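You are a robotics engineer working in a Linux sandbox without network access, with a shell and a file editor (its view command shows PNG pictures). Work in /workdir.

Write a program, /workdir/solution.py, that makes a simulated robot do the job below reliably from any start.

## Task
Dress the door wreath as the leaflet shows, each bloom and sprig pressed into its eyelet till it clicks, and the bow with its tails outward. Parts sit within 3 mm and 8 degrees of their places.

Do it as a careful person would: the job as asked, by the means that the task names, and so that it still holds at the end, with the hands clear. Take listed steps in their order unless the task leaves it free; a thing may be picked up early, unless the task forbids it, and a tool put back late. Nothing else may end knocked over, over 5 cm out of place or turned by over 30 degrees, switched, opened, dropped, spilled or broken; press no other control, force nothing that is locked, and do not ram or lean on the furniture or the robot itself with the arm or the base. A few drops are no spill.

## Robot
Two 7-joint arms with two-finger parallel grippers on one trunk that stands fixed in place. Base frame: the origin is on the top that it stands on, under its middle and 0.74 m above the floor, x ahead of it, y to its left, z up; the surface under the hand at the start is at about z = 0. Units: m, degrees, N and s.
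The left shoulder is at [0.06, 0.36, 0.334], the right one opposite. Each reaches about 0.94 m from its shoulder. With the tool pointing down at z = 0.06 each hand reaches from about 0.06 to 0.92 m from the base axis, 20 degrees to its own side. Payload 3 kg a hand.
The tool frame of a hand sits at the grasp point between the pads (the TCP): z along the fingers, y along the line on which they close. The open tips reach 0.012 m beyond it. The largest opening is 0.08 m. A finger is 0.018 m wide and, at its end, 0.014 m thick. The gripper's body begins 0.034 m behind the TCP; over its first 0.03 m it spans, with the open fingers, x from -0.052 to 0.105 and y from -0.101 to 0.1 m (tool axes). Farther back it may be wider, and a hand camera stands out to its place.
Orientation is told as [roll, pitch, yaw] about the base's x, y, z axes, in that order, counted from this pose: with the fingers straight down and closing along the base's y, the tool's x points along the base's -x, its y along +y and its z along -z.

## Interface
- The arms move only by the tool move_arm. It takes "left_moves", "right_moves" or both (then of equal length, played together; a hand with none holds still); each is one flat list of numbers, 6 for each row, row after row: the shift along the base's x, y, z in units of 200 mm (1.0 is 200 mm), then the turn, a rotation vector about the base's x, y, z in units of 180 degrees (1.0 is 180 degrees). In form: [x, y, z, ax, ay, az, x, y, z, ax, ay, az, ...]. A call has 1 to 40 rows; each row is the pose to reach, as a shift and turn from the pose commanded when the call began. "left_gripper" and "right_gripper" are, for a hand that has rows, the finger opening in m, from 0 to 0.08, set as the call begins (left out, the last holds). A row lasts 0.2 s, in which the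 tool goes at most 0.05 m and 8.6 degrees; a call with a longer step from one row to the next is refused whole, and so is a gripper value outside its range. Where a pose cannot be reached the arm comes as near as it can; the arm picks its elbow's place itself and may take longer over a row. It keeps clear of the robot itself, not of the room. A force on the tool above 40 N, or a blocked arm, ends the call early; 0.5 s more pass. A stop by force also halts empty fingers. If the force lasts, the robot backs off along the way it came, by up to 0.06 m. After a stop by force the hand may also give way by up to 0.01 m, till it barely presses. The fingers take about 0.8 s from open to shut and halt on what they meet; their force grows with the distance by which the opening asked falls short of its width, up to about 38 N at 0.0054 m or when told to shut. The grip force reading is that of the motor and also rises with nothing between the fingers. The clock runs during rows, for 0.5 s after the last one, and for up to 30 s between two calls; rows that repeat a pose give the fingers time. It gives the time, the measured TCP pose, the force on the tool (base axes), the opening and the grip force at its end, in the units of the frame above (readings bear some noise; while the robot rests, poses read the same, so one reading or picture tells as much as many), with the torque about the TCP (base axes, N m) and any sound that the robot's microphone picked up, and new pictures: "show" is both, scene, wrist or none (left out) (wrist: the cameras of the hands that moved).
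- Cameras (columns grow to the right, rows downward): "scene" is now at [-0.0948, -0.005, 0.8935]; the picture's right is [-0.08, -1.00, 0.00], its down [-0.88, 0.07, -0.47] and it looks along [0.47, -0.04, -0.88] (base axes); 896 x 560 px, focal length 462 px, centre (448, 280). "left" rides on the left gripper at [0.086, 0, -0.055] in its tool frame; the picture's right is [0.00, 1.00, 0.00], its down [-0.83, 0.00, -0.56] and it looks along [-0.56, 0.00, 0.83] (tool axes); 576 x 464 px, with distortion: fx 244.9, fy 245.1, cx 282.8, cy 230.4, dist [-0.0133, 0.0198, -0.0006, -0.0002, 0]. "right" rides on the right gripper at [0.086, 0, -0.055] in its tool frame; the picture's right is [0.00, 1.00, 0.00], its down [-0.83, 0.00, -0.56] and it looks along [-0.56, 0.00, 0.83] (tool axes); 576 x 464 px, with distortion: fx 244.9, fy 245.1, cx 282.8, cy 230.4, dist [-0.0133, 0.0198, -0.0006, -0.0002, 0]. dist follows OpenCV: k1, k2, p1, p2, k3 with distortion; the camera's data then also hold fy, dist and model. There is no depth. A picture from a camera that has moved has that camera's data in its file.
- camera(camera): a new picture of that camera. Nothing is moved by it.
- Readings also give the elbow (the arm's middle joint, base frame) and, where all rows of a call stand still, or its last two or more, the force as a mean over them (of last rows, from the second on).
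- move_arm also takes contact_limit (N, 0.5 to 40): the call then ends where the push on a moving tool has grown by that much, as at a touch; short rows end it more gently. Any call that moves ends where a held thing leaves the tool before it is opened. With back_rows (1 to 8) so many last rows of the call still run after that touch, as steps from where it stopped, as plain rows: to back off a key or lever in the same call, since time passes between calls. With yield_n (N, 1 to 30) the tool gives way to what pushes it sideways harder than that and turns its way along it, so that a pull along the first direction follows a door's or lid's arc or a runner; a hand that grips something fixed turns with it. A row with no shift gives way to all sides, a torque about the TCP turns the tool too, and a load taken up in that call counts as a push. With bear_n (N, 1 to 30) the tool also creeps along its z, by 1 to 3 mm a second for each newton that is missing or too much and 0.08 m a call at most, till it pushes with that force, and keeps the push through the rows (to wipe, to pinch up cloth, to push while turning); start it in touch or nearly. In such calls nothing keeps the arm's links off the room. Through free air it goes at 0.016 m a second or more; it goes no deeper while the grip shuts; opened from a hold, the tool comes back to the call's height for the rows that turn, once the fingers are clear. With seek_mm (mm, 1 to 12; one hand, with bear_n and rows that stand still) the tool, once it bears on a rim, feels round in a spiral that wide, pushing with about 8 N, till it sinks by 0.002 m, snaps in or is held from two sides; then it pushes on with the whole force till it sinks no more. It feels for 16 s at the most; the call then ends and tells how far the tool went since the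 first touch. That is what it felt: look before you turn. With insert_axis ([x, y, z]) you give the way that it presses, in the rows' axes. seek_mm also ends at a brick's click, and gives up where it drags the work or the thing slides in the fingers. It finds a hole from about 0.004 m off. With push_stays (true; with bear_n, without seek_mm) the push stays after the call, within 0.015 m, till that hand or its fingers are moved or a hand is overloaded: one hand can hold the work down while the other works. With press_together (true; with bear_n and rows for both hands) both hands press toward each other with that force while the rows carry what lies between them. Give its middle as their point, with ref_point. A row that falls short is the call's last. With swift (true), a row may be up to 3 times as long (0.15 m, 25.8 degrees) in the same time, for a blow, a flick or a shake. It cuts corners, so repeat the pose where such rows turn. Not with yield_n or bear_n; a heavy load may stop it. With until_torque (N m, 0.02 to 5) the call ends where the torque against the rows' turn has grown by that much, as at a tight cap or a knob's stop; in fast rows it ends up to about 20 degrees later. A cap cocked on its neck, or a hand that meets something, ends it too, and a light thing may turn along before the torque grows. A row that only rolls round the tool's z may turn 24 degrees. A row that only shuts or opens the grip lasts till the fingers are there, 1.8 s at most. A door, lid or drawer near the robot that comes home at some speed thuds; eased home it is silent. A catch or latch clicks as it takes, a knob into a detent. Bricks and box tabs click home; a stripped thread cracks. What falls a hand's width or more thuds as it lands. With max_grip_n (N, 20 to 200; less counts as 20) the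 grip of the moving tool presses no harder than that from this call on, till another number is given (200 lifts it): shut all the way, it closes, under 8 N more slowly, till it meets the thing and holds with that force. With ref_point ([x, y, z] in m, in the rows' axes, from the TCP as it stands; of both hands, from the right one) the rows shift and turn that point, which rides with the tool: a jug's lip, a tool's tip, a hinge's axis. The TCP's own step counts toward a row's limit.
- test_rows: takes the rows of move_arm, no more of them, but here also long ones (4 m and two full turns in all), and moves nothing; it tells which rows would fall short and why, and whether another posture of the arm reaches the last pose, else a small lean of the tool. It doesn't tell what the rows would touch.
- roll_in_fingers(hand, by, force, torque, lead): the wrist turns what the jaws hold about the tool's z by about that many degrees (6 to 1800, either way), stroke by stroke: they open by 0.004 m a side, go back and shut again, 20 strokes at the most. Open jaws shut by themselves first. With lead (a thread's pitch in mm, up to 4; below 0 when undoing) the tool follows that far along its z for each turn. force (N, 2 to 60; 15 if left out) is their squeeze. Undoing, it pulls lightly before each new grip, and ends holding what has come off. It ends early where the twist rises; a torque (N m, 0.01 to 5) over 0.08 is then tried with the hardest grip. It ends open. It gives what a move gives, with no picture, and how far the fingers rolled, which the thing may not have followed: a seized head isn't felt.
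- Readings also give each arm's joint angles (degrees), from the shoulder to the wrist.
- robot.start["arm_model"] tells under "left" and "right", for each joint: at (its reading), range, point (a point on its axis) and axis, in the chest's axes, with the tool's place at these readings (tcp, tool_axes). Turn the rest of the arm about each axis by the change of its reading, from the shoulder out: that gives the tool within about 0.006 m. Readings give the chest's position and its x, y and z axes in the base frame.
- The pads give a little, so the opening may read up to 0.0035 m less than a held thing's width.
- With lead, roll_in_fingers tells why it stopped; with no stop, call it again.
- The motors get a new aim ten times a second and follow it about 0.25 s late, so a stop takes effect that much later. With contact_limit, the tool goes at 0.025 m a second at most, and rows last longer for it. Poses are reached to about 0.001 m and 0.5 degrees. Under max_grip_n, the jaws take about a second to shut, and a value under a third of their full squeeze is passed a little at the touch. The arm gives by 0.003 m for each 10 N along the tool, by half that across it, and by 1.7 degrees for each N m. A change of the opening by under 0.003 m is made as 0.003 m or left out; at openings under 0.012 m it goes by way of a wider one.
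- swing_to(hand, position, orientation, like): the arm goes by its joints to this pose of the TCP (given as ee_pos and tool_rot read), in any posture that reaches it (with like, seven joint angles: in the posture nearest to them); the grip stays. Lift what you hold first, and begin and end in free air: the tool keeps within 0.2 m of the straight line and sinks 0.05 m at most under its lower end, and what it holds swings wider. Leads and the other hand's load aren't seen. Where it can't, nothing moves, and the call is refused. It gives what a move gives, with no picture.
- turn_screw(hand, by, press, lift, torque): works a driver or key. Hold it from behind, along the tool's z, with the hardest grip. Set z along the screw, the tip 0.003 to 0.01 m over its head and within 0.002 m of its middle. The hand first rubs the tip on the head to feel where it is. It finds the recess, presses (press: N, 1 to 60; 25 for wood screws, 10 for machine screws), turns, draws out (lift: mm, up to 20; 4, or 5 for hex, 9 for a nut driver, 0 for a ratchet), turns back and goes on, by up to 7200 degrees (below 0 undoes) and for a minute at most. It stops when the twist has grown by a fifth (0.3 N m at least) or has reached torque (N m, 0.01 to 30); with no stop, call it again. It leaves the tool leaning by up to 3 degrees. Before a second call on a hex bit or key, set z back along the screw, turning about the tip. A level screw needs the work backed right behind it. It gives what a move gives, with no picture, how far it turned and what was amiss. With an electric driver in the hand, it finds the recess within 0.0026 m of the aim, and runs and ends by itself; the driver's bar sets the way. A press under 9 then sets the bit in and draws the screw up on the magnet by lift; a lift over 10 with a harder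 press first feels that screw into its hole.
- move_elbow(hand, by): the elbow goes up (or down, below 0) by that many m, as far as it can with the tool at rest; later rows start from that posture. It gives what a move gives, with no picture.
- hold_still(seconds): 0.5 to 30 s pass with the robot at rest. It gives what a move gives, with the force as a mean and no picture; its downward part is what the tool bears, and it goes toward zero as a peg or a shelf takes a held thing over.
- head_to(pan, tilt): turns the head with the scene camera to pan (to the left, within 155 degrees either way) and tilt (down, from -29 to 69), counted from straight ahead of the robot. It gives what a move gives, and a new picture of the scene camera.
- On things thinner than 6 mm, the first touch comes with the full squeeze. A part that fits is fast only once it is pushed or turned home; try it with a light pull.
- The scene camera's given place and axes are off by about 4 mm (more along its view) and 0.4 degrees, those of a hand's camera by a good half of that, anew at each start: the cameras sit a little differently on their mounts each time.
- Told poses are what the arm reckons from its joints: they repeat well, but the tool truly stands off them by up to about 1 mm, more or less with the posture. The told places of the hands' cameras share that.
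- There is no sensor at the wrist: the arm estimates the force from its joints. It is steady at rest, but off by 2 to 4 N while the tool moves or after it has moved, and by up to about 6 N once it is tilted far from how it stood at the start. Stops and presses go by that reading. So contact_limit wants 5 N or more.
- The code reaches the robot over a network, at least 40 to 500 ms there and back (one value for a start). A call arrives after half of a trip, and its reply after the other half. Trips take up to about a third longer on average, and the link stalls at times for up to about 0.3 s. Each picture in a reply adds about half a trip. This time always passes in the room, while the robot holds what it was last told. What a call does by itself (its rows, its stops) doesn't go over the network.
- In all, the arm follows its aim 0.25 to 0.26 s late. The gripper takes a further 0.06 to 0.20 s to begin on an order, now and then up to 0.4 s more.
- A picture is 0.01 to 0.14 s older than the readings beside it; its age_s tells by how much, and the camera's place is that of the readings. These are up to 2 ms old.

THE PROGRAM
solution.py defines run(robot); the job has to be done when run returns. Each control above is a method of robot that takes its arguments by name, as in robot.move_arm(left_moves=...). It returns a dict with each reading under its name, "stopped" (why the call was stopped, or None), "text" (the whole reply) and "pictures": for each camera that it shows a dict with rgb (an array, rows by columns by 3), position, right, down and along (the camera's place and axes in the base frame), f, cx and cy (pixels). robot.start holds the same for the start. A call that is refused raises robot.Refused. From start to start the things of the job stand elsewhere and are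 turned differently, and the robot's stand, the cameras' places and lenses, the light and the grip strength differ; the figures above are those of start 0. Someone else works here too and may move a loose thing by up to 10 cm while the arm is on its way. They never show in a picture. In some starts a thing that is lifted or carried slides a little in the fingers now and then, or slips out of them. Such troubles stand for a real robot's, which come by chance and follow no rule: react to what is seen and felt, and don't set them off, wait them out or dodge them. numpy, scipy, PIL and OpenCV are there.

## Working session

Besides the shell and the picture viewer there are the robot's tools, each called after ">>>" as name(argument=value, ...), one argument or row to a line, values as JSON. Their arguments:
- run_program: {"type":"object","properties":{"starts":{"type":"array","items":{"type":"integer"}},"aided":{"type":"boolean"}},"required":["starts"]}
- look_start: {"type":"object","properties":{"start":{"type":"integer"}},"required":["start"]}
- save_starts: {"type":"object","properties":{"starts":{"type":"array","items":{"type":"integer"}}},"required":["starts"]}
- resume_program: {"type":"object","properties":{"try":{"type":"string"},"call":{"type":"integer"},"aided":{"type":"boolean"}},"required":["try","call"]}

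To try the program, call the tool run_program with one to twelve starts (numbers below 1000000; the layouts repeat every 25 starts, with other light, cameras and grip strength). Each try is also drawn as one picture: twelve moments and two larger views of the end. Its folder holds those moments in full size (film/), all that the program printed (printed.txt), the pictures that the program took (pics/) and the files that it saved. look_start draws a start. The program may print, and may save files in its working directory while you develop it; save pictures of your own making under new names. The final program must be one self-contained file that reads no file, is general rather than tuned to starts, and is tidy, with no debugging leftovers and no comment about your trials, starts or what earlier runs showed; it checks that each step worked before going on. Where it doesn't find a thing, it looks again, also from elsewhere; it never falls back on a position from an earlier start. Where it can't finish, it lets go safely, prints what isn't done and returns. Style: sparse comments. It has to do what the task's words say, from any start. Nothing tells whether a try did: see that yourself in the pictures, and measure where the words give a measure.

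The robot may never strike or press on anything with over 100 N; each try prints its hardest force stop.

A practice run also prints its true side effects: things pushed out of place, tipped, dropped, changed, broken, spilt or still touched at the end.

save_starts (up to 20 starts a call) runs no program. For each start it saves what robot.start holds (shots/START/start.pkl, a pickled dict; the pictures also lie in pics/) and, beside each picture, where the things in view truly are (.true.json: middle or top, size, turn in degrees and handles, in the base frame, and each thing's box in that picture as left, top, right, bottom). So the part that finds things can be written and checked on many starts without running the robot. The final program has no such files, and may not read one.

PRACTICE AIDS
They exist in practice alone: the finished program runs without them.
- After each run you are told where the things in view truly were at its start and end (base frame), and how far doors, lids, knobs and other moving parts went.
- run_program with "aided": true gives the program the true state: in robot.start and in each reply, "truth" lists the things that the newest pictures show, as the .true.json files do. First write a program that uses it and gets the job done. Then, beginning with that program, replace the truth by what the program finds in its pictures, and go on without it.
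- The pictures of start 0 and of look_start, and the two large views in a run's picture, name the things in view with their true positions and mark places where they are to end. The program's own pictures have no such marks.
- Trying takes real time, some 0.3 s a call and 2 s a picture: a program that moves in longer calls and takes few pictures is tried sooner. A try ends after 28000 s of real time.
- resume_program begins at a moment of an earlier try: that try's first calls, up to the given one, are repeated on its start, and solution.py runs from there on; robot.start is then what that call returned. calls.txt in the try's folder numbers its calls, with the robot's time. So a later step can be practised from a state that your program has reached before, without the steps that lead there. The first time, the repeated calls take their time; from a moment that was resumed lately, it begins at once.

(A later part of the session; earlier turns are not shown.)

```bash
cd /workdir && ls && wc -l src/*.py && cat src/i_job.py
```

```text
K
L
S
body.py
build.py
cal0.npy
cal1.py
dev.py
e1.py
e2.py
e3.py
e4.py
e5.py
ed.py
fits.pkl
kin.py
lib0.py
loose.py
m.py
mock.py
mv.py
off.py
pics
probe_res.pkl
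runs
shape.py
shots
solution.py
src
src_021
src_025
start0
surv.pkl
t.py
t1.py
t2.py
t3.py
t4.py
t5.py
t6.py
t7.py
util.py
v
  146 src/a_geom.py
  183 src/b_space.py
   89 src/c_arms.py
  117 src/d_pic.py
  150 src/e_fit.py
  188 src/f_find.py
  102 src/g_world.py
  233 src/h_job.py
  412 src/i_job.py
   94 src/x_dev.py
   47 src/x_exp.py
   34 src/x_log.py
   23 src/x_probe.py
   13 src/x_shape.py
   23 src/x_sw.py
 1854 total


# ---------------------------------------------------------------- choosing grips and places

HOVER, NEAR = 0.075, 0.035
OPENING = {kind: 0.08 if kind == 'bow' else AJAR for kind in ORDER}
WIDTH = {kind: 0.07 if kind == 'bow' else 0.035 for kind in ORDER}
Stop = namedtuple('Stop', 'cost tool joints index')
Plan = namedtuple('Plan', 'cost hand grip stop true')


def true_grips(kind):
    """Tool poses in a part's frame that pinch its head's widest round, their lean from its axis and their flaws."""
    waist = {'bow': 0.023, 'sprig': 0.022, 'pompom': 0.023}.get(kind, 0.029)
    turns = (90, 270) if kind == 'bow' else range(0, 360, 15)
    turn, lean, across, deep = lattice(rad(turns), rad(np.arange(-175, 180, 5)), (-.006, 0, .006), (0, .003, .0065, .0095)).T
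    axes = spin(2, turn) @ spin(1, lean) @ DOWN
    flaws = 200 * np.abs(across) + 150 * np.abs(deep - max(0.0285 - waist, 0.002)) + 1.0 * (deep > 0.008)
    return frame(waist * Z - across[:, None] * axes[:, :, 0] - deep[:, None] * axes[:, :, 2], axes), lean, flaws


def rough_grips(part, space):
    """Pinches good only for taking a part out of a tight spot, and their flaws: random ones, then more round the roomiest."""
    low, high = np.r_[rad([-180, -32, -14]), -0.013, -0.003, 0], np.r_[rad([180, 62, 14]), 0.013, 0.003, 0.012]
    random, found = np.random.default_rng(part.failures), []
    tries = random.uniform(low, high, (4000, 6))
    for spread in (0.1, 0.05, 0.025, 0.015, 0):
        yaw, pitch, roll, offset = *tries.T[:3], tries[:, 3:]
        tools = pointing(part.solid().pose[:3, 3], yaw, pitch) @ frame(axes=spin(0, roll)) @ frame(-offset)
        flaws = ((offset / [0.008, 0.004, 0.008]) ** 2).sum(1) + 4 * np.abs(tools[:, :3, 1] @ part.pose[:3, 2])
        room = np.minimum(space.base_gap(tools), space.hand_gap(tools, 0.012) - 0.002)
        found.append((inverse(part.pose) @ tools[room > 0], flaws[room > 0]))
        best = np.repeat(tries[np.argsort(0.0007 * flaws - np.minimum(room, 0.006))[:100]], 15, 0)
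        tries = np.clip(best + spread * (high - low) * random.normal(size=best.shape), low, high)
    return [np.concatenate(column) for column in zip(*found)]


def slant(tools):
    return np.arccos(np.clip(-tools[..., 2, 2], -1, 1))


class Planner(Watcher):
    def __init__(self, robot):
        super().__init__(robot)
        self.shunned, self.making_room = [], False

    def best_stop(self, space, tools, costs, near=None):
        """The best of these tool poses that the arm can come straight down to, with the joints above it."""
        pull = 0.05 if near is None else 0.25
        near, best, tried = self.arms.joints(space.hand) if near is None else near, None, []
        for index in costs.argsort():
            if np.isinf(costs[index]) or len(tried) > 250 or (best and costs[index] > best.cost - 1.0):
                break
            if tried and np.abs(tools[tried] - tools[index]).max((1, 2)).min() < 0.05:
                continue
            tried.append(index)
            for joints, strain in list(zip(*space.ranked(tools[index], near, pull)))[:12:4]:
                path = follow(space.hand, joints, shifted(tools[index], HOVER * Z), 3)
                if path is not None and space.body_gap(path).min() > 0:
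                    if not best or costs[index] + strain < best.cost:
                        best = Stop(costs[index] + strain, tools[index], path[-1], index)
                    break
        return best

    def plan_seat(self, hand, kind, grip, near):
        """The best stop at which this grip presses a part into a free eyelet, and that seat; None if there is none."""
        world = self.world
        turns = [0.0] if kind == 'bow' else rad(np.arange(0, 360, 10))
        seats = [(seat, turn) for seat in world.free(kind) for turn in turns]
        tools = np.array([world.seat(seat, turn) for seat, turn in seats]) @ grip
        space = self.space(hand, world.things(self.held), hand_skin(min(WIDTH[kind] + 0.008, 0.08)))
        stop = self.best_stop(space, tools, space.tightness(tools, 0.0015), near)
        return stop and (stop, seats[stop.index][0])

    def rate(self, part, space, grips, costs):
        """The tool poses of these grips and their full costs."""
        tools = part.pose @ grips
        usable = slant(tools) < rad(62)
        usable[usable] = skin_gap([part.solid()], tools[usable], hand_skin(OPENING[part.kind] + 0.008)) > 0.001
        for tool in self.shunned:
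            usable &= np.abs(tools - tool).max((1, 2)) > 0.15
        costs = np.where(usable, costs + 2 * slant(tools) ** 2, np.inf)
        costs[usable] += space.tightness(tools[usable], 0.002)
        return tools, costs

    def plan_grip(self, part, solids):
        """The best grip that can seat the part, else one that can stand it up, else one that can move it at all."""
        spaces = [self.space(hand, solids, hand_skin(OPENING[part.kind])) for hand in HANDS]
        grips, lean, flaws = true_grips(part.kind)
        # The tilt that is left when the hand has turned the part as far up as it can.
        left_over = np.maximum(np.maximum(lean - rad(52), -lean - rad(28)), 0)
        awkward = 2 * np.abs(lean + rad(10)) + 12 * left_over + 6 * (left_over > rad(72))
        tools, costs = self.rate(part, spaces[0], grips, flaws + awkward)
        costs[np.isfinite(costs)] += np.where(spaces[0].base_gap(tools[np.isfinite(costs)]) < 0.002, np.inf, 0)
        plans = []
        for space in spaces:
            untried = costs.copy()
            for _ in range(6):
                stop = self.best_stop(space, tools, untried)
                if not stop:
                    break
                seat = self.plan_seat(space.hand, part.kind, grips[stop.index], stop.joints)
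                plans.append(Plan(stop.cost + (seat[0].cost if seat else 12), space.hand, grips[stop.index], stop, True))
                if seat or left_over[stop.index] > rad(8):
                    break
                same_side = (grips[:, 0, 1] * grips[stop.index, 0, 1] > 0) | (part.kind != 'bow')
                untried[(np.abs(lean - lean[stop.index]) < rad(7)) & same_side] = np.inf
        if not plans:
            grips, flaws = rough_grips(part, spaces[0])
            tools, costs = self.rate(part, spaces[0], grips, flaws)
            stops = [(space.hand, self.best_stop(space, tools, costs)) for space in spaces]
            plans = [Plan(stop.cost, hand, grips[stop.index], stop, False) for hand, stop in stops if stop]
        return min(plans, key=lambda plan: plan.cost + 0.5 * (plan.hand != self.hand), default=None)

    def open_spots(self, shun):
        """Places on the table or well inside a board where a part has room, and their costs."""
        world, here = self.world, self.arms.tool(self.hand)[:3, 3]
        (_, right), (far, left) = world.table
        spots = lattice(np.arange(0.16, far - 0.14, 0.02), np.arange(right + 0.15, left - 0.14, 0.02), [0])
        spots[:, 2] = world.floor(spots)
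        spots = spots[(spots[:, 2] == 0) | on_board(world.boards, spots, -0.05)]
        points, tall = spots[:, None] + 0.035 * Z, world.room()[1:] + MAST + ROBOT
        room = np.minimum(clearance(world.things(), points, np.zeros(1), 0.09), clearance(tall, points, np.zeros(1), 0.2) / 2)
        others = [part.solid() for part in world.parts + world.seated()]
        room = np.where(spots[:, 2] > 0, np.minimum(clearance(others, points, np.zeros(1), 0.07),
                                                    clearance(tall, points, np.zeros(1), 0.2) / 2), room)
        costs = 3 * norm(spots - here, axis=1) - 50 * room + 6 * np.maximum(np.abs(spots[:, 1]) - 0.35, 0)
        if shun is not None:
            costs += 10 * (norm(spots - shun, axis=1) < 0.26)
        best = costs.argsort()[:40:4]
        return spots[best], costs[best] - costs.min()

    def plan_rest(self, shun):
        """The best stop at which the held part is set down: upright, else the way it lies by itself."""
        part, held = self.held, inverse(self.grip)
        spots, costs = self.open_spots(shun)
        pitches = np.r_[rad(np.arange(-45, 71, 5)), np.arctan2(held[0, 2], -held[2, 2])]
        index, yaw, pitch, gap = lattice(range(len(spots)), rad(np.arange(-180, 180, 20)), pitches, (-0.002, 0.006, 0.013)).T
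        spots, costs = spots[index.astype(int)], costs[index.astype(int)] + 200 * gap
        tools = pointing(spots, yaw, pitch)
        lowest = carry(tools @ held, OUTLINE[part.kind][::2])[..., 2].min(-1)
        tools = shifted(tools, np.c_[(spots - core(tools @ held))[:, :2], spots[:, 2] - lowest + gap])
        if part.kind == 'bow':
            costs += 12 * leaning(tools @ held @ frame(axes=spin(0, BOW_LIES)))
        else:
            tilt = leaning(tools @ held)
            costs += np.where((tilt < rad(4)) & (gap < 0), 0, 4 + 10 * np.abs(tilt - POMPOM_LIES) + 30 * np.maximum(tilt - rad(62), 0))
        space = self.space(self.hand, self.world.things(), hand_skin(min(WIDTH[part.kind] + 0.01, 0.08)))
        return self.best_stop(space, tools, costs + space.tightness(tools, 0.0015), self.arms.joints(self.hand))


# ---------------------------------------------------------------- the job

class Job(Planner):
    def approach(self, part):
        """Measures a part and brings the open hand above it; gives the plan and the part's pose that it was made for."""
        pictures = []
        if part.pegged:
            part.pose = stance(part.centre * [1, 1, 0] + CORE + BOARD_FLOOR * Z, 0, 0)
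        else:
            for _ in range(2):
                for picture in self.view(HANDS, part.centre, pictures):
                    self.spot(picture, part)
                    pictures.append(picture)
            if not pictures:
                raise Setback('no hand gets a look at the %s' % part.kind)
            self.measure(pictures, part)
        for _ in range(3):
            planned, plan = part.pose, self.plan_grip(part, self.world.things(part)) or self.make_room(part)
            self.travel(plan.hand, plan.stop.joints)
            self.arms.go(plan.hand, shifted(plan.stop.tool, HOVER * Z), opening=OPENING[part.kind], hold=1, show='wrist')
            pictures.append(self.picture(plan.hand))
            if part.pegged:
                self.spot(pictures[-1], part)
                part.pose = stance(part.centre * [1, 1, 0] + CORE + BOARD_FLOOR * Z, 0, 0)
            self.measure(pictures, part)
            if (norm(core(planned) - part.centre) < (0.012 if part.pegged else 0.004) and
                    planned[:3, 2] @ part.pose[:3, 2] > np.cos(rad(8))):
                break
        return plan, planned, pictures

    def make_room(self, part):
        """Sets aside the loose parts that keep the hands from this one, and plans its grip anew."""
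        world = self.world
        plan = not self.making_room and self.plan_grip(part, world.fixtures())
        self.making_room = True
        for other in list(world.parts) if plan else []:
            if other is not part and skin_gap([other.solid()], plan.stop.tool, hand_skin(OPENING[part.kind])) < 0.008:
                self.grasp(other)
                self.lift()
                self.set_down(part.centre)
        plan = plan and self.plan_grip(part, world.things(part))
        if not plan:
            raise Setback('the %s is out of reach' % part.kind)
        return plan

    def grasp(self, part):
        """Shuts the fingers on a part; true if the grip is one that can press it home."""
        arms = self.arms
        plan, planned, pictures = self.approach(part)
        hand = plan.hand

        def target():
            pose = part.pose
            if part.kind != 'bow':
                pose = frame(pose[:3, 3], rotation(np.cross(planned[:3, 2], pose[:3, 2])) @ planned[:3, :3])
            return pose @ plan.grip if plan.true else shifted(plan.stop.tool, part.centre - core(planned))

        arms.go(hand, shifted(target(), NEAR * Z), show='wrist', step=0.02)
        self.measure(pictures + [self.picture(hand)], part)
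        foot = min([np.zeros(3), *SHOULDER.values()], key=lambda place: norm((place - part.centre)[:2]))
        away = (part.centre - foot) * [1, 1, 0]
        goals = (shifted(target(), give * away / norm(away)) for give in (0, 0.002, 0.004))
        goal = next((goal for goal in goals if arms.reaches(hand, shifted(goal, 0.028 * Z), goal)), None)
        if goal is None or not arms.go(hand, shifted(goal, 0.028 * Z), goal, step=0.005, contact_limit=8):
            self.shunned.append(plan.stop.tool)
            raise Setback('the %s hand does not get down to the %s' % (hand, part.kind))
        arms.go(hand, opening=0)
        self.held, self.grip = part, inverse(part.pose) @ arms.tool(hand)
        self.world.parts.remove(part)
        self.check_hold()
        return plan.true and abs(arms.width(hand) - WIDTH[part.kind]) < 0.005

    def check_hold(self):
        if self.held and self.arms.width(self.hand) < 0.003:
            kind, self.held = self.held.kind, None
            raise Setback('the %s is not in the fingers' % kind)

    def lift(self, height=HOVER):
        start = self.arms.aim[self.hand]
        self.arms.go(self.hand, shifted(start, 0.018 * Z), step=0.006)
        self.arms.go(self.hand, shifted(start, height * Z), show='wrist')
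        self.check_hold()
        return self.picture(self.hand)

    def loosen(self):
        arms, hand = self.arms, self.hand
        arms.go(hand, shifted(arms.tool(hand), 0.0003 * Z))
        arms.go(hand, opening=min(max(arms.width(hand), WIDTH[self.held.kind]) + 0.009, 0.08), hold=1)

    def let_go(self):
        self.held.place(self.arms.tool(self.hand) @ inverse(self.grip))
        self.held.pegged = False
        self.loosen()
        self.held = None
        return self.lift()

    def above(self, seat, height):
        """Tool pose that holds the part upright with its tip so high over a seat."""
        pose = self.arms.aim[self.hand] @ inverse(self.grip)
        upright = rotation(np.cross(pose[:3, 2], Z)) @ pose[:3, :3]
        if seat == 0:
            upright = self.world.seat(0)[:3, :3]
        return frame(carry(self.world.ring, SEATS)[seat] + height * Z, upright) @ self.grip

    def depth(self):
        """How far the held part's tip is below the ring's top."""
        return RING_TOP - (self.arms.tool(self.hand) @ inverse(self.grip))[2, 3]

    def enter(self, stop, seat):
        """Brings the held part's stem into the mouth of an eyelet; true if it went in."""
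        arms, hand = self.arms, self.hand
        self.travel(hand, stop.joints)
        for height in (0.045, 0.012):
            arms.go(hand, self.above(seat, height), show='wrist')
            self.check_hold()
            picture = self.picture(hand)
            if self.feel(picture) < 0.3:
                raise Setback('the %s has turned in the fingers' % self.held.kind)
            if self.check_ring(picture, seat) < 3 and not self.seated_show(picture) and (self.world.filled or height > 0.03):
                raise Setback('the ring is not where it was')
        arms.go(hand, self.above(seat, 0.004), step=0.005)
        arms.go(hand, self.above(seat, -0.0045), step=0.003, contact_limit=7)
        self.check_hold()
        if self.depth() < 0.0018:
            arms.go(hand, hold=1, bear_n=8, seek_mm=4, insert_axis=[0, 0, -1])
        return self.depth() > 0.0018

    def press(self, seat):
        """Presses the held part down till it clicks, with a fresh grip if need be, and lets go; true if it sits home."""
        arms, world, hand, part = self.arms, self.world, self.hand, self.held
        arms.go(hand, shifted(arms.tool(hand), (self.depth() - SEATED_DEPTH - 0.0075) * Z), step=0.003, contact_limit=26)
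        for _ in range(2):
            if 'snap' not in arms.heard:
                self.loosen()
                arms.go(hand, opening=0)
                self.check_hold()
                arms.go(hand, shifted(arms.tool(hand), -0.016 * Z), step=0.001, contact_limit=30)
        clicked, picture = 'snap' in arms.heard, self.let_go()
        if not clicked:
            world.parts.append(part)
            return False
        world.filled.add(seat)
        self.check_ring(picture, seat)
        fit, share = self.sights([picture], part)[0].match(part.pose)
        if share > 0.5 and fit < 0.3:
            raise Setback('the %s does not show in its eyelet' % part.kind)
        return True

    def put_down(self, tool):
        """Lowers the held part toward a tool pose till it touches, and leaves it there."""
        part = self.held
        self.arms.go(self.hand, tool, step=0.002, contact_limit=6)
        self.check_hold()
        self.let_go()
        self.world.parts.append(part)

    def set_down(self, shun=None):
        stop = self.plan_rest(shun)
        if not stop:
            raise Setback('no room to set the %s down' % self.held.kind)
        self.travel(self.hand, stop.joints)
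        self.arms.go(self.hand, shifted(stop.tool, 0.016 * Z))
        self.put_down(stop.tool)

    def insert(self):
        """Carries the held part to a free eyelet and starts it there; gives the seat, or None."""
        for _ in range(3):
            plan = self.plan_seat(self.hand, self.held.kind, self.grip, self.arms.joints(self.hand))
            if not plan:
                break
            if self.enter(*plan):
                return plan[1]
            self.lift(0.06)

    def fit(self, part):
        """Takes a part to its eyelet, setting it down in between where the grip has to change."""
        for _ in range(5):
            self.making_room = False
            true = self.grasp(part)
            seat, self.arms.heard = self.world.seat_under(part), ''
            if seat is None and self.feel(self.lift()) > 0.3 and true:
                seat = self.insert()
            if seat is None:
                self.set_down()
            elif self.press(seat):
                return
        raise Setback('the %s does not go in' % part.kind)

    def fit_next(self, kind):
        world = self.world
        parts = [part for part in world.parts if part.kind == kind]
        if not parts:
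            raise Setback('no %s in sight' % kind)
        part = min(parts, key=lambda part: (part.failures, part.pegged, (part.centre[1] > world.ring[1, 3]) != (self.hand == 'left')))
        seen = part.centre
        try:
            self.fit(part)
        except Setback as setback:
            part.failures, part.pegged = part.failures + 1, False
            if isinstance(setback, Missing):
                world.doubts.append((kind, seen))
                part.pose = None
            raise

    def clear_hand(self):
        """Raises the working hand off the table and puts down what it holds."""
        arms, hand = self.arms, self.hand
        if not hand:
            return
        arms.go(hand, shifted(arms.tool(hand), max(0.12 - arms.tool(hand)[2, 3], 0) * Z), step=0.008)
        try:
            self.check_hold()
            if self.held:
                self.set_down()
        except (Setback, self.robot.Refused):
            if self.held and arms.width(hand) > 0.003:
                self.put_down(shifted(arms.tool(hand), (0.01 - arms.tool(hand)[2, 3]) * Z))
        self.held = None
        arms.go(hand, opening=AJAR)

    def persist(self, step, times):
        """Tries a step; after a setback the hand is cleared and the table looked over, in time also its hidden corners."""
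        for attempt in range(times):
            try:
                if attempt:
                    (_, right), (far, left) = self.world.table
                    spots = [self.arms.tool(self.hand)[:3, 3]] if self.hand else []
                    if attempt in (3, 6):
                        spots += [(0.05, y) for y in (0.56, 0.16, -0.16, -0.56)]
                        spots += [(far - 0.2, left - 0.15), (far - 0.2, right + 0.15)]
                    self.clear_hand()
                    self.survey(spots)
                step()
                return True
            except (Setback, self.robot.Refused) as setback:
                print('Setback:', setback)
        return False

    def dress(self):
        world = self.world
        self.prepare()
        self.survey()
        for part in world.parts:
            part.pegged = part.kind != 'bow' and bool(on_board(world.boards, part.centre, -0.02))
        if self.persist(self.calibrate, 3):
            for kind in ORDER:
                while world.free(kind) and self.persist(lambda: self.fit_next(kind), 9):
                    pass
        self.clear_hand()
        self.use(None)


def run(robot):
    job = Job(robot)
    try:
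        job.dress()
    except (Setback, robot.Refused) as setback:
        print('Stopped:', setback)
    for kind in ORDER:
        if job.world.free(kind):
            print('Not done: %d x %s' % (len(job.world.free(kind)), kind))
```

```bash
cd /workdir && cat src/a_geom.py src/b_space.py src/c_arms.py
```

```text
"""Dresses the door wreath: bow, sprigs, red roses, pompoms and pink roses, in the leaflet's order."""
import itertools
from collections import namedtuple

import cv2
import numpy as np
from scipy.optimize import least_squares, minimize
from scipy.spatial.transform import Rotation

HANDS = ('left', 'right')
OTHER = {'left': 'right', 'right': 'left'}
X, Y, Z = np.eye(3)
DOWN = np.diag([-1.0, 1.0, -1.0])
norm = np.linalg.norm
rad = np.radians


class Setback(Exception):
    """A step did not work out."""


class Missing(Setback):
    """A close look does not show the part that was expected."""


def spin(axis, angle):
    angle = np.asarray(angle, float)
    out = np.zeros(angle.shape + (3, 3))
    i, j = (axis + 1) % 3, (axis + 2) % 3
    out[..., axis, axis] = 1
    out[..., i, i] = out[..., j, j] = np.cos(angle)
    out[..., j, i] = np.sin(angle)
    out[..., i, j] = -out[..., j, i]
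    return out


def rotation(vector):
    return Rotation.from_rotvec(vector).as_matrix()


def rotvec(matrix):
    return Rotation.from_matrix(matrix).as_rotvec()


def frame(position=(0, 0, 0), axes=np.eye(3)):
    position, axes = np.asarray(position, float), np.asarray(axes)
    out = np.zeros(np.broadcast_shapes(position.shape[:-1], axes.shape[:-2]) + (4, 4))
    out[..., :3, :3], out[..., :3, 3], out[..., 3, 3] = axes, position, 1
    return out


def inverse(pose):
    return np.linalg.inv(pose)


def carry(pose, points):
    return np.asarray(points) @ np.swapaxes(pose[..., :3, :3], -1, -2) + pose[..., None, :3, 3]


def shifted(pose, by):
    out = np.array(pose)
    out[..., :3, 3] += by
    return out


def blend(a, b, share):
    turn = rotation(share * rotvec(b[:3, :3] @ a[:3, :3].T))
    return frame(a[:3, 3] + share * (b[:3, 3] - a[:3, 3]), turn @ a[:3, :3])


def apart(a, b):
    return norm(a[:3, 3] - b[:3, 3]), norm(rotvec(b[:3, :3] @ a[:3, :3].T))


def leaning(pose):
    return np.arccos(np.clip(pose[..., 2, 2], -1, 1))


def heading(pose):
    return np.arctan2(pose[..., 1, 0], pose[..., 0, 0])


def lattice(*axes):
    return np.array(list(itertools.product(*axes)), float)


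# ---------------------------------------------------------------- arms

SHOULDER = {'left': np.array([0.06, 0.36, 0.334]), 'right': np.array([0.06, -0.36, 0.334])}
SENSE = {'left': np.array([-1, 1, -1, 1, -1, 1, -1]), 'right': np.ones(7)}
UPPER, FORE, WRIST = np.array([0.0825, 0, 0.316]), np.array([-0.0825, 0, 0.384]), np.array([-0.088, 0, 0.207])
LOW = rad([-164, -99, -164, 6, -164, -33, -209])
HIGH = rad([164, 99, 164, 174, 164, 179, 119])


def links(hand, joints):
    """Frames of the seven links; the last one is the tool's."""
    joints = np.asarray(joints) * SENSE[hand]
    axes, place, out = np.eye(3), SHOULDER[hand], []
    for i in range(7):
        axes = axes @ spin(1 if i % 2 else 2, joints[..., i])
        out.append(frame(place, axes))
        if i in (2, 3, 5):
            place = place + axes @ {2: UPPER, 3: FORE, 5: WRIST}[i]
    return out


def spare(joints):
    return np.minimum(joints - LOW, HIGH - joints)


def postures(hand, tool, last=rad(np.arange(-204, 116, 3.0))):
    """All joint sets within the limits that give this tool pose, for the given angles of the last joint."""
    last = last * SENSE[hand][6]
    sixth = tool[:3, :3] @ spin(2, -last)
    span = tool[:3, 3] - sixth @ WRIST - SHOULDER[hand]
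    a, b = norm(UPPER), norm(FORE)
    found = []
    with np.errstate(invalid='ignore'):
        q4 = np.arccos(((span ** 2).sum(1) - a * a - b * b) / (2 * a * b))
        q4 += np.arctan2(UPPER[0], UPPER[2]) - np.arctan2(FORE[0], FORE[2])
        span4, span6 = spin(1, -q4) @ UPPER + FORE, np.einsum('nji,nj->ni', sixth, span)
        fold = np.arccos(span4[:, 2] / np.hypot(span6[:, 0], span6[:, 2]))
        for side in (1, -1):
            q6 = side * fold - np.arctan2(span6[:, 0], span6[:, 2])
            span5 = np.einsum('nij,nj->ni', spin(1, q6), span6)
            q5 = np.arctan2(0, span4[:, 0]) - np.arctan2(span5[:, 1], span5[:, 0])
            m = sixth @ spin(1, -q6) @ spin(2, -q5) @ spin(1, -q4)
            for s in (1, -1):
                q = np.c_[np.arctan2(s * m[:, 1, 2], s * m[:, 0, 2]), s * np.arccos(np.clip(m[:, 2, 2], -1, 1)),
                          np.arctan2(s * m[:, 2, 1], -s * m[:, 2, 0]), q4, q5, q6]
                found.append(np.c_[(q + np.pi) % (2 * np.pi) - np.pi, last] * SENSE[hand])
        found = np.concatenate(found)
        return found[spare(found).min(1) > rad(2)]


def follow(hand, joints, goal, steps=4):
    """Joint sets along a straight tool path, each nearest to the one before; None where it leaves the reach."""
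    start, path = links(hand, joints)[6], [joints]
    for i in range(1, steps + 1):
        options = postures(hand, blend(start, goal, i / steps), path[-1][6] + rad(np.arange(-24, 24.1, 1.0)))
        change = norm(options - path[-1], axis=1)
        if not len(options) or change.min() > 0.45:
            return None
        path.append(options[(change + 0.003 / spare(options).min(1)).argmin()])


# ---------------------------------------------------------------- clearance and paths

# Balls (link, x, y, z, radius) that cover the right arm; the left one is its mirror image.
ARM = np.array([
    (0, 0, -.08, 0, .06), (0, 0, -.03, 0, .06), (0, 0, -.035, -.07, .058), (0, 0, 0, -.12, .06), (0, 0, 0, -.17, .06),
    (1, 0, .08, 0, .06), (1, 0, .03, 0, .06), (1, 0, .035, .07, .058), (1, 0, 0, .12, .06), (1, 0, 0, .17, .06),
    (2, 0, 0, .22, .06), (2, .035, .025, .275, .058), (2, .0825, .063, .316, .06), (2, .0825, .02, .316, .056),
    (3, 0, -.02, 0, .056), (3, 0, -.063, 0, .06), (3, -.045, -.025, .04, .058), (3, -.0825, 0, .095, .06),
    (4, 0, 0, -.23, .06), (4, 0, .045, -.18, .045), (4, 0, .078, -.135, .035), (4, 0, .088, -.095, .033),
    (4, 0, .092, -.055, .036), (4, 0, .082, 0, .049), (4, 0, .035, 0, .052),
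    (5, 0, -.005, 0, .05), (5, -.088, 0, -.035, .048), (5, -.088, 0, .015, .048), (5, -.045, 0, 0, .05),
    (6, 0, 0, -.135, .047)])
PALM = np.array([(0, y, -.07, .035) for y in (-.07, -.035, 0, .035, .07)] +
                [(.092, 0, -.06, .022), (.055, 0, -.085, .018), (-.035, 0, -.062, .025)])
ARM_LINK = ARM[:, 0].astype(int)
BALL_LINK = np.r_[ARM_LINK, [7] * len(PALM)]
BALL_RADIUS = np.r_[ARM[:, 4], PALM[:, 3]]
PALM_SPARE = np.array([.047, .038, .034, .038, .047, .033, .034, .039])
PALM_SKIN = np.vstack([
    lattice((-.02, 0, .02), np.linspace(-.1, .1, 13), [-.035], [.001]),
    lattice((-.03, .03), np.linspace(-.1, .1, 7), (-.058, -.1), [.002]),
    lattice([-.051], (-.017, 0, .017), (-.041, -.062, -.084), [.002]),
    lattice([-.036], (-.017, .017), [-.041], [.002]), PALM[:-1]])
FINGER_SKIN = np.vstack([
    lattice((-.009, 0, .009), (.001, .0135), (.0115, .002, -.008), [.0005]),
    lattice((-.01, .01), [.02], [-.02], [.001]), lattice((-.01, .01), [.026], [-.032], [.001])])

# A box, or with a bend a disc or ring of that mean radius; its edges are rounded by the pad.
Solid = namedtuple('Solid', 'pose half pad bend', defaults=(0.0, None))


def distance(solid, points):
    local = np.abs((points - solid.pose[:3, 3]) @ solid.pose[:3, :3])
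    if solid.bend is not None:
        local[..., 0] = np.abs(np.hypot(local[..., 0], local[..., 1]) - solid.bend)
        local[..., 1] = 0
    local -= solid.half
    return norm(np.maximum(local, 0), axis=-1) + np.minimum(local.max(-1), 0) - solid.pad


def clearance(solids, points, radii, most):
    """Smallest gap, up to `most`, between each set of balls and the solids."""
    sets = points.reshape((-1,) + points.shape[-2:])
    middles = (sets.min(1) + sets.max(1)) / 2
    reach = (norm(sets - middles[:, None], axis=-1) + radii).max(1)
    gap = np.full(len(sets), most)
    for solid in solids:
        near = distance(solid, middles) - reach < gap
        if near.any():
            gap[near] = np.minimum(gap[near], (distance(solid, sets[near]) - radii).min(1))
    return gap.reshape(points.shape[:-2])


def hand_skin(opening):
    finger = FINGER_SKIN + [0, opening / 2, 0, 0]
    return np.vstack([PALM_SKIN, finger, finger * [1, -1, 1, 1]])


def skin_gap(solids, tools, skin, most=0.03):
    return clearance(solids, carry(tools, skin[:, :3]), skin[:, 3], most)


def arm_balls(hand, joints):
    frames = links(hand, joints)
    centres = ARM[:, 1:4] * [1, SENSE[hand][0], 1]
    return np.concatenate([carry(frames[i], centres[ARM_LINK == i]) for i in range(7)] +
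                          [carry(frames[6], PALM[:, :3])], -2)


def base_solids(hand):
    foot = SHOULDER[hand] * [1, 1, 0]
    return [Solid(frame(foot + [-.06, 0, 0]), (.07, .074, .001), .02),
            Solid(frame(foot), (.045, 1, .125), .02, 0), Solid(frame(foot + [-.07, 0, 0]), (.06, .04, .1), .025)]


MAST = [Solid(frame(), (.048, 1, .085), .005, 0), Solid(frame((-.01, 0, .095)), (.08, .028, .011), .005),
        Solid(frame((-.075, 0, .5), spin(1, rad(-10.6))), (.016, .016, .41), .008),
        Solid(frame((-.12, 0, .93)), (.06, .06, .05), .03)]
ROBOT = [Solid(frame((-.06, 0, .45)), (.02, .012, .45), .01)] + base_solids('left') + base_solids('right')
OWN_MARGIN = 0.034


class Space:
    """What one arm has to keep clear of, with its hand at a given opening and load."""

    def __init__(self, hand, solids, other_joints, skin):
        self.hand, self.skin, self.solids = hand, skin, solids + MAST + ROBOT
        self.other = arm_balls(OTHER[hand], other_joints)

    def hand_gap(self, tools, most=0.03):
        return skin_gap(self.solids, tools, self.skin, most)

    def base_gap(self, tools):
        """Spare room of the hand beyond what the robot keeps from its own body."""
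        return np.minimum(clearance(ROBOT, carry(tools, PALM[:, :3]), PALM[:, 3] + PALM_SPARE, 0.05),
                          skin_gap(ROBOT, tools, self.skin[len(PALM_SKIN):][:2 * len(FINGER_SKIN)], 0.08) - 0.03)

    def tightness(self, tools, margin):
        """Cost of the hand's nearness to things; infinite where it comes within the margin."""
        base = self.base_gap(tools)
        gap = np.zeros(len(tools))
        if (base > 0).any():
            gap[base > 0] = self.hand_gap(tools[base > 0], 0.012)
        return np.where(gap > margin, 0.006 / (np.maximum(gap, 0) + 0.002) + 0.004 / (np.abs(base) + 0.003), np.inf)

    def body_gap(self, joints):
        """Spare room of the arm's links; below zero a posture is not used."""
        balls = arm_balls(self.hand, joints)
        outer, inner, moving = BALL_LINK >= 4, BALL_LINK <= 1, (BALL_LINK >= 2) & (BALL_LINK < 7)
        palm, forearm, lower = BALL_LINK == 7, BALL_LINK == 4, moving & (BALL_LINK >= 3)
        return np.min([
            self.base_gap(links(self.hand, joints)[6]),
            clearance(self.solids, balls[:, moving], BALL_RADIUS[moving], 0.08) - 0.012,
            clearance(ROBOT, balls[:, lower], BALL_RADIUS[lower], 0.1) - OWN_MARGIN,
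            self.between(balls[:, outer], BALL_RADIUS[outer], balls[:, inner], BALL_RADIUS[inner]) - OWN_MARGIN + 0.004,
            self.between(balls[:, ~inner], BALL_RADIUS[~inner], self.other[None], BALL_RADIUS) - OWN_MARGIN + 0.004,
            self.between(balls[:, palm], BALL_RADIUS[palm], balls[:, forearm], BALL_RADIUS[forearm])], 0)

    @staticmethod
    def between(a, a_radii, b, b_radii):
        square = (a * a).sum(-1)[:, :, None] + (b * b).sum(-1)[:, None] - 2 * a @ np.swapaxes(b, 1, 2)
        return (np.sqrt(np.maximum(square, 0)) - a_radii[:, None] - b_radii).min((1, 2))

    def ranked(self, tool, near=None, pull=0.05):
        """Usable postures for a tool pose with their costs, the best first."""
        options = postures(self.hand, tool)
        if not len(options):
            return options, np.zeros(0)
        gap = self.body_gap(options)
        cost = (0.05 / (spare(options) + 0.02)).sum(1) + 0.008 / (np.maximum(gap, 0) + 0.005)
        cost += 0.25 * options[:, 2] ** 2 + 0.08 * options[:, 4] ** 2 + 0.03 / (np.abs(options[:, 1]) + 0.05)
        if near is not None:
            cost += pull * norm(options - near, axis=1)
        order = [i for i in cost.argsort() if gap[i] > 0]
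        return options[order], cost[order]

    def route(self, start, goal, seed=0):
        """Chain of straight joint moves, from two random trees that grow toward each other."""
        ends = np.array([start, goal])
        body_need = np.minimum(self.body_gap(ends) - 0.002, 0.004) - 0.004
        hand_need = np.minimum(self.hand_gap(links(self.hand, ends)[6]) - 0.002, 0.012) - 0.012
        weights = np.array([.7, .7, .5, .55, .3, .3, .12])
        random = np.random.default_rng(seed)

        def advance(a, b):
            line = np.linspace(a, b, int(np.abs(b - a) @ weights / 0.018) + 3)
            ease = np.clip(1 - norm(line[:, None] - ends, axis=-1) / 0.35, 0, 1)
            free = ((self.body_gap(line) > 0.004 + (ease * body_need).min(1)) &
                    (self.hand_gap(links(self.hand, line)[6], 0.013) > 0.012 + (ease * hand_need).min(1)))
            return (b, True) if free.all() else (line[int(free.argmin() * 0.7)], False)

        def grow(tree, toward):
            branch = min(tree, key=lambda chain: norm((chain[-1] - toward) * weights))
            reached, arrived = advance(branch[-1], toward)
            tree.append(branch + [reached])
            return arrived

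        if seed == 0 and advance(start, goal)[1]:
            return [goal]
        trees = [[start]], [[goal]]
        for i in range(400):
            share = np.clip(random.uniform() + random.normal(0, 0.4, 7), 0, 1)
            noise = random.choice([0.1, 0.3, 0.7]) * (random.normal(size=7) - [0, .6, 0, .4, 0, 0, 0])
            grow(trees[i % 2], np.clip(start + share * (goal - start) + noise, LOW + 0.05, HIGH - 0.05))
            if grow(trees[1 - i % 2], trees[i % 2][-1][-1]):
                break
        else:
            raise Setback('no clear way for the %s arm' % self.hand)
        chain = trees[0][-1] + trees[1][-1][-2::-1]
        for _ in range(4):
            for i in range(len(chain) - 2, 0, -1):
                before, after = chain[i - 1], chain[i + 1]
                if len(chain) > 3 - (seed == 0) and advance(before, after)[1]:
                    del chain[i]
                    continue
                middle = np.clip(chain[i], np.minimum(before, after), np.maximum(before, after))
                for pull in (middle, (before + after) / 2) if seed == 0 else ():
                    nearer = chain[i] + 0.4 * (pull - chain[i])
                    if advance(before, nearer)[1] and advance(nearer, after)[1]:
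                        chain[i] = nearer
        return chain[1:]


# ---------------------------------------------------------------- moving

class Arms:
    """The robot's calls, with the commanded poses kept track of."""

    def __init__(self, robot):
        self.robot, self.reply, self.heard = robot, robot.start, ''
        self.aim = {hand: self.tool(hand) for hand in HANDS}

    def tool(self, hand):
        axes = Rotation.from_euler('xyz', self.reply[hand + '_tool_rot'], degrees=True).as_matrix() @ DOWN
        return frame(self.reply[hand + '_ee_pos'], axes)

    def joints(self, hand):
        return rad(self.reply[hand + '_joint angles'])

    def force(self, hand):
        return np.array(self.reply[hand + '_force'])

    def width(self, hand):
        return self.reply[hand + '_grip_width']

    def rows(self, hand, goals, step):
        poses = [self.aim[hand]]
        for goal in goals:
            start = poses[-1]
            length, angle = apart(start, goal)
            count = max(1, int(np.ceil(max(length / step, angle / rad(6)))))
            poses += [blend(start, goal, i / count) for i in range(1, count + 1)]
        return poses[1:]

    def numbers(self, hand, poses):
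        base = self.aim[hand]
        return [float(v) for pose in poses for v in
                np.r_[(pose[:3, 3] - base[:3, 3]) / 0.2, rotvec(pose[:3, :3] @ base[:3, :3].T) / np.pi]]

    def reaches(self, hand, *goals):
        reply = self.robot.test_rows(**{hand + '_moves': self.numbers(hand, self.rows(hand, goals, 0.02)[:40])})
        return 'fall short' not in reply['text']

    def go(self, hand, *goals, step=0.015, hold=0, opening=None, show='none', **options):
        """Straight tool moves; true unless the call was stopped or fell well short."""
        poses = self.rows(hand, goals or [self.aim[hand]], step)
        poses += poses[-1:] * hold
        if opening is not None:
            options[hand + '_gripper'] = float(opening)
        while poses:
            batch, poses = poses[:40], poses[40:]
            self.reply = self.robot.move_arm(**{hand + '_moves': self.numbers(hand, batch)},
                                             show='none' if poses else show, **options)
            self.aim[hand], self.heard = batch[-1], self.heard + self.reply['text']
            astray = apart(self.aim[hand], self.tool(hand))[0] > 0.01
            if self.reply['stopped'] or astray or 'bear_n' in options:
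                self.aim[hand] = self.tool(hand)
                return not self.reply['stopped'] and not astray
        return True

    def swing(self, hand, goal):
        """One straight joint move, in halves where the tool would stray from its chord or the robot refuses it."""
        start = self.joints(hand)
        track = links(hand, np.linspace(start, goal, 9))[6][:, :3, 3]
        stray = norm(track - np.linspace(track[0], track[-1], 9), axis=1).max()
        tool = links(hand, goal)[6]
        angles = Rotation.from_matrix(tool[:3, :3] @ DOWN).as_euler('xyz', degrees=True)
        if stray < 0.12 and track[:, 2].min() > track[[0, -1], 2].min() - 0.03:
            try:
                self.reply = self.robot.swing_to(hand=hand, position=tool[:3, 3].tolist(), orientation=angles.tolist(),
                                                 like=np.degrees(goal).tolist())
                self.aim[hand] = self.tool(hand) if self.reply['stopped'] else tool
                if self.reply['stopped']:
                    raise Setback('the %s arm was stopped on its way' % hand)
                return
            except self.robot.Refused:
                if np.abs(goal - start).max() < rad(15):
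                    raise
        self.swing(hand, (start + goal) / 2)
        self.swing(hand, goal)

    def travel(self, space, goal):
        for seed in range(3):
            try:
                for joints in space.route(self.joints(space.hand), goal, seed):
                    self.swing(space.hand, joints)
                return
            except self.robot.Refused:
                pass
        raise Setback('the %s arm refused its way' % space.hand)
```

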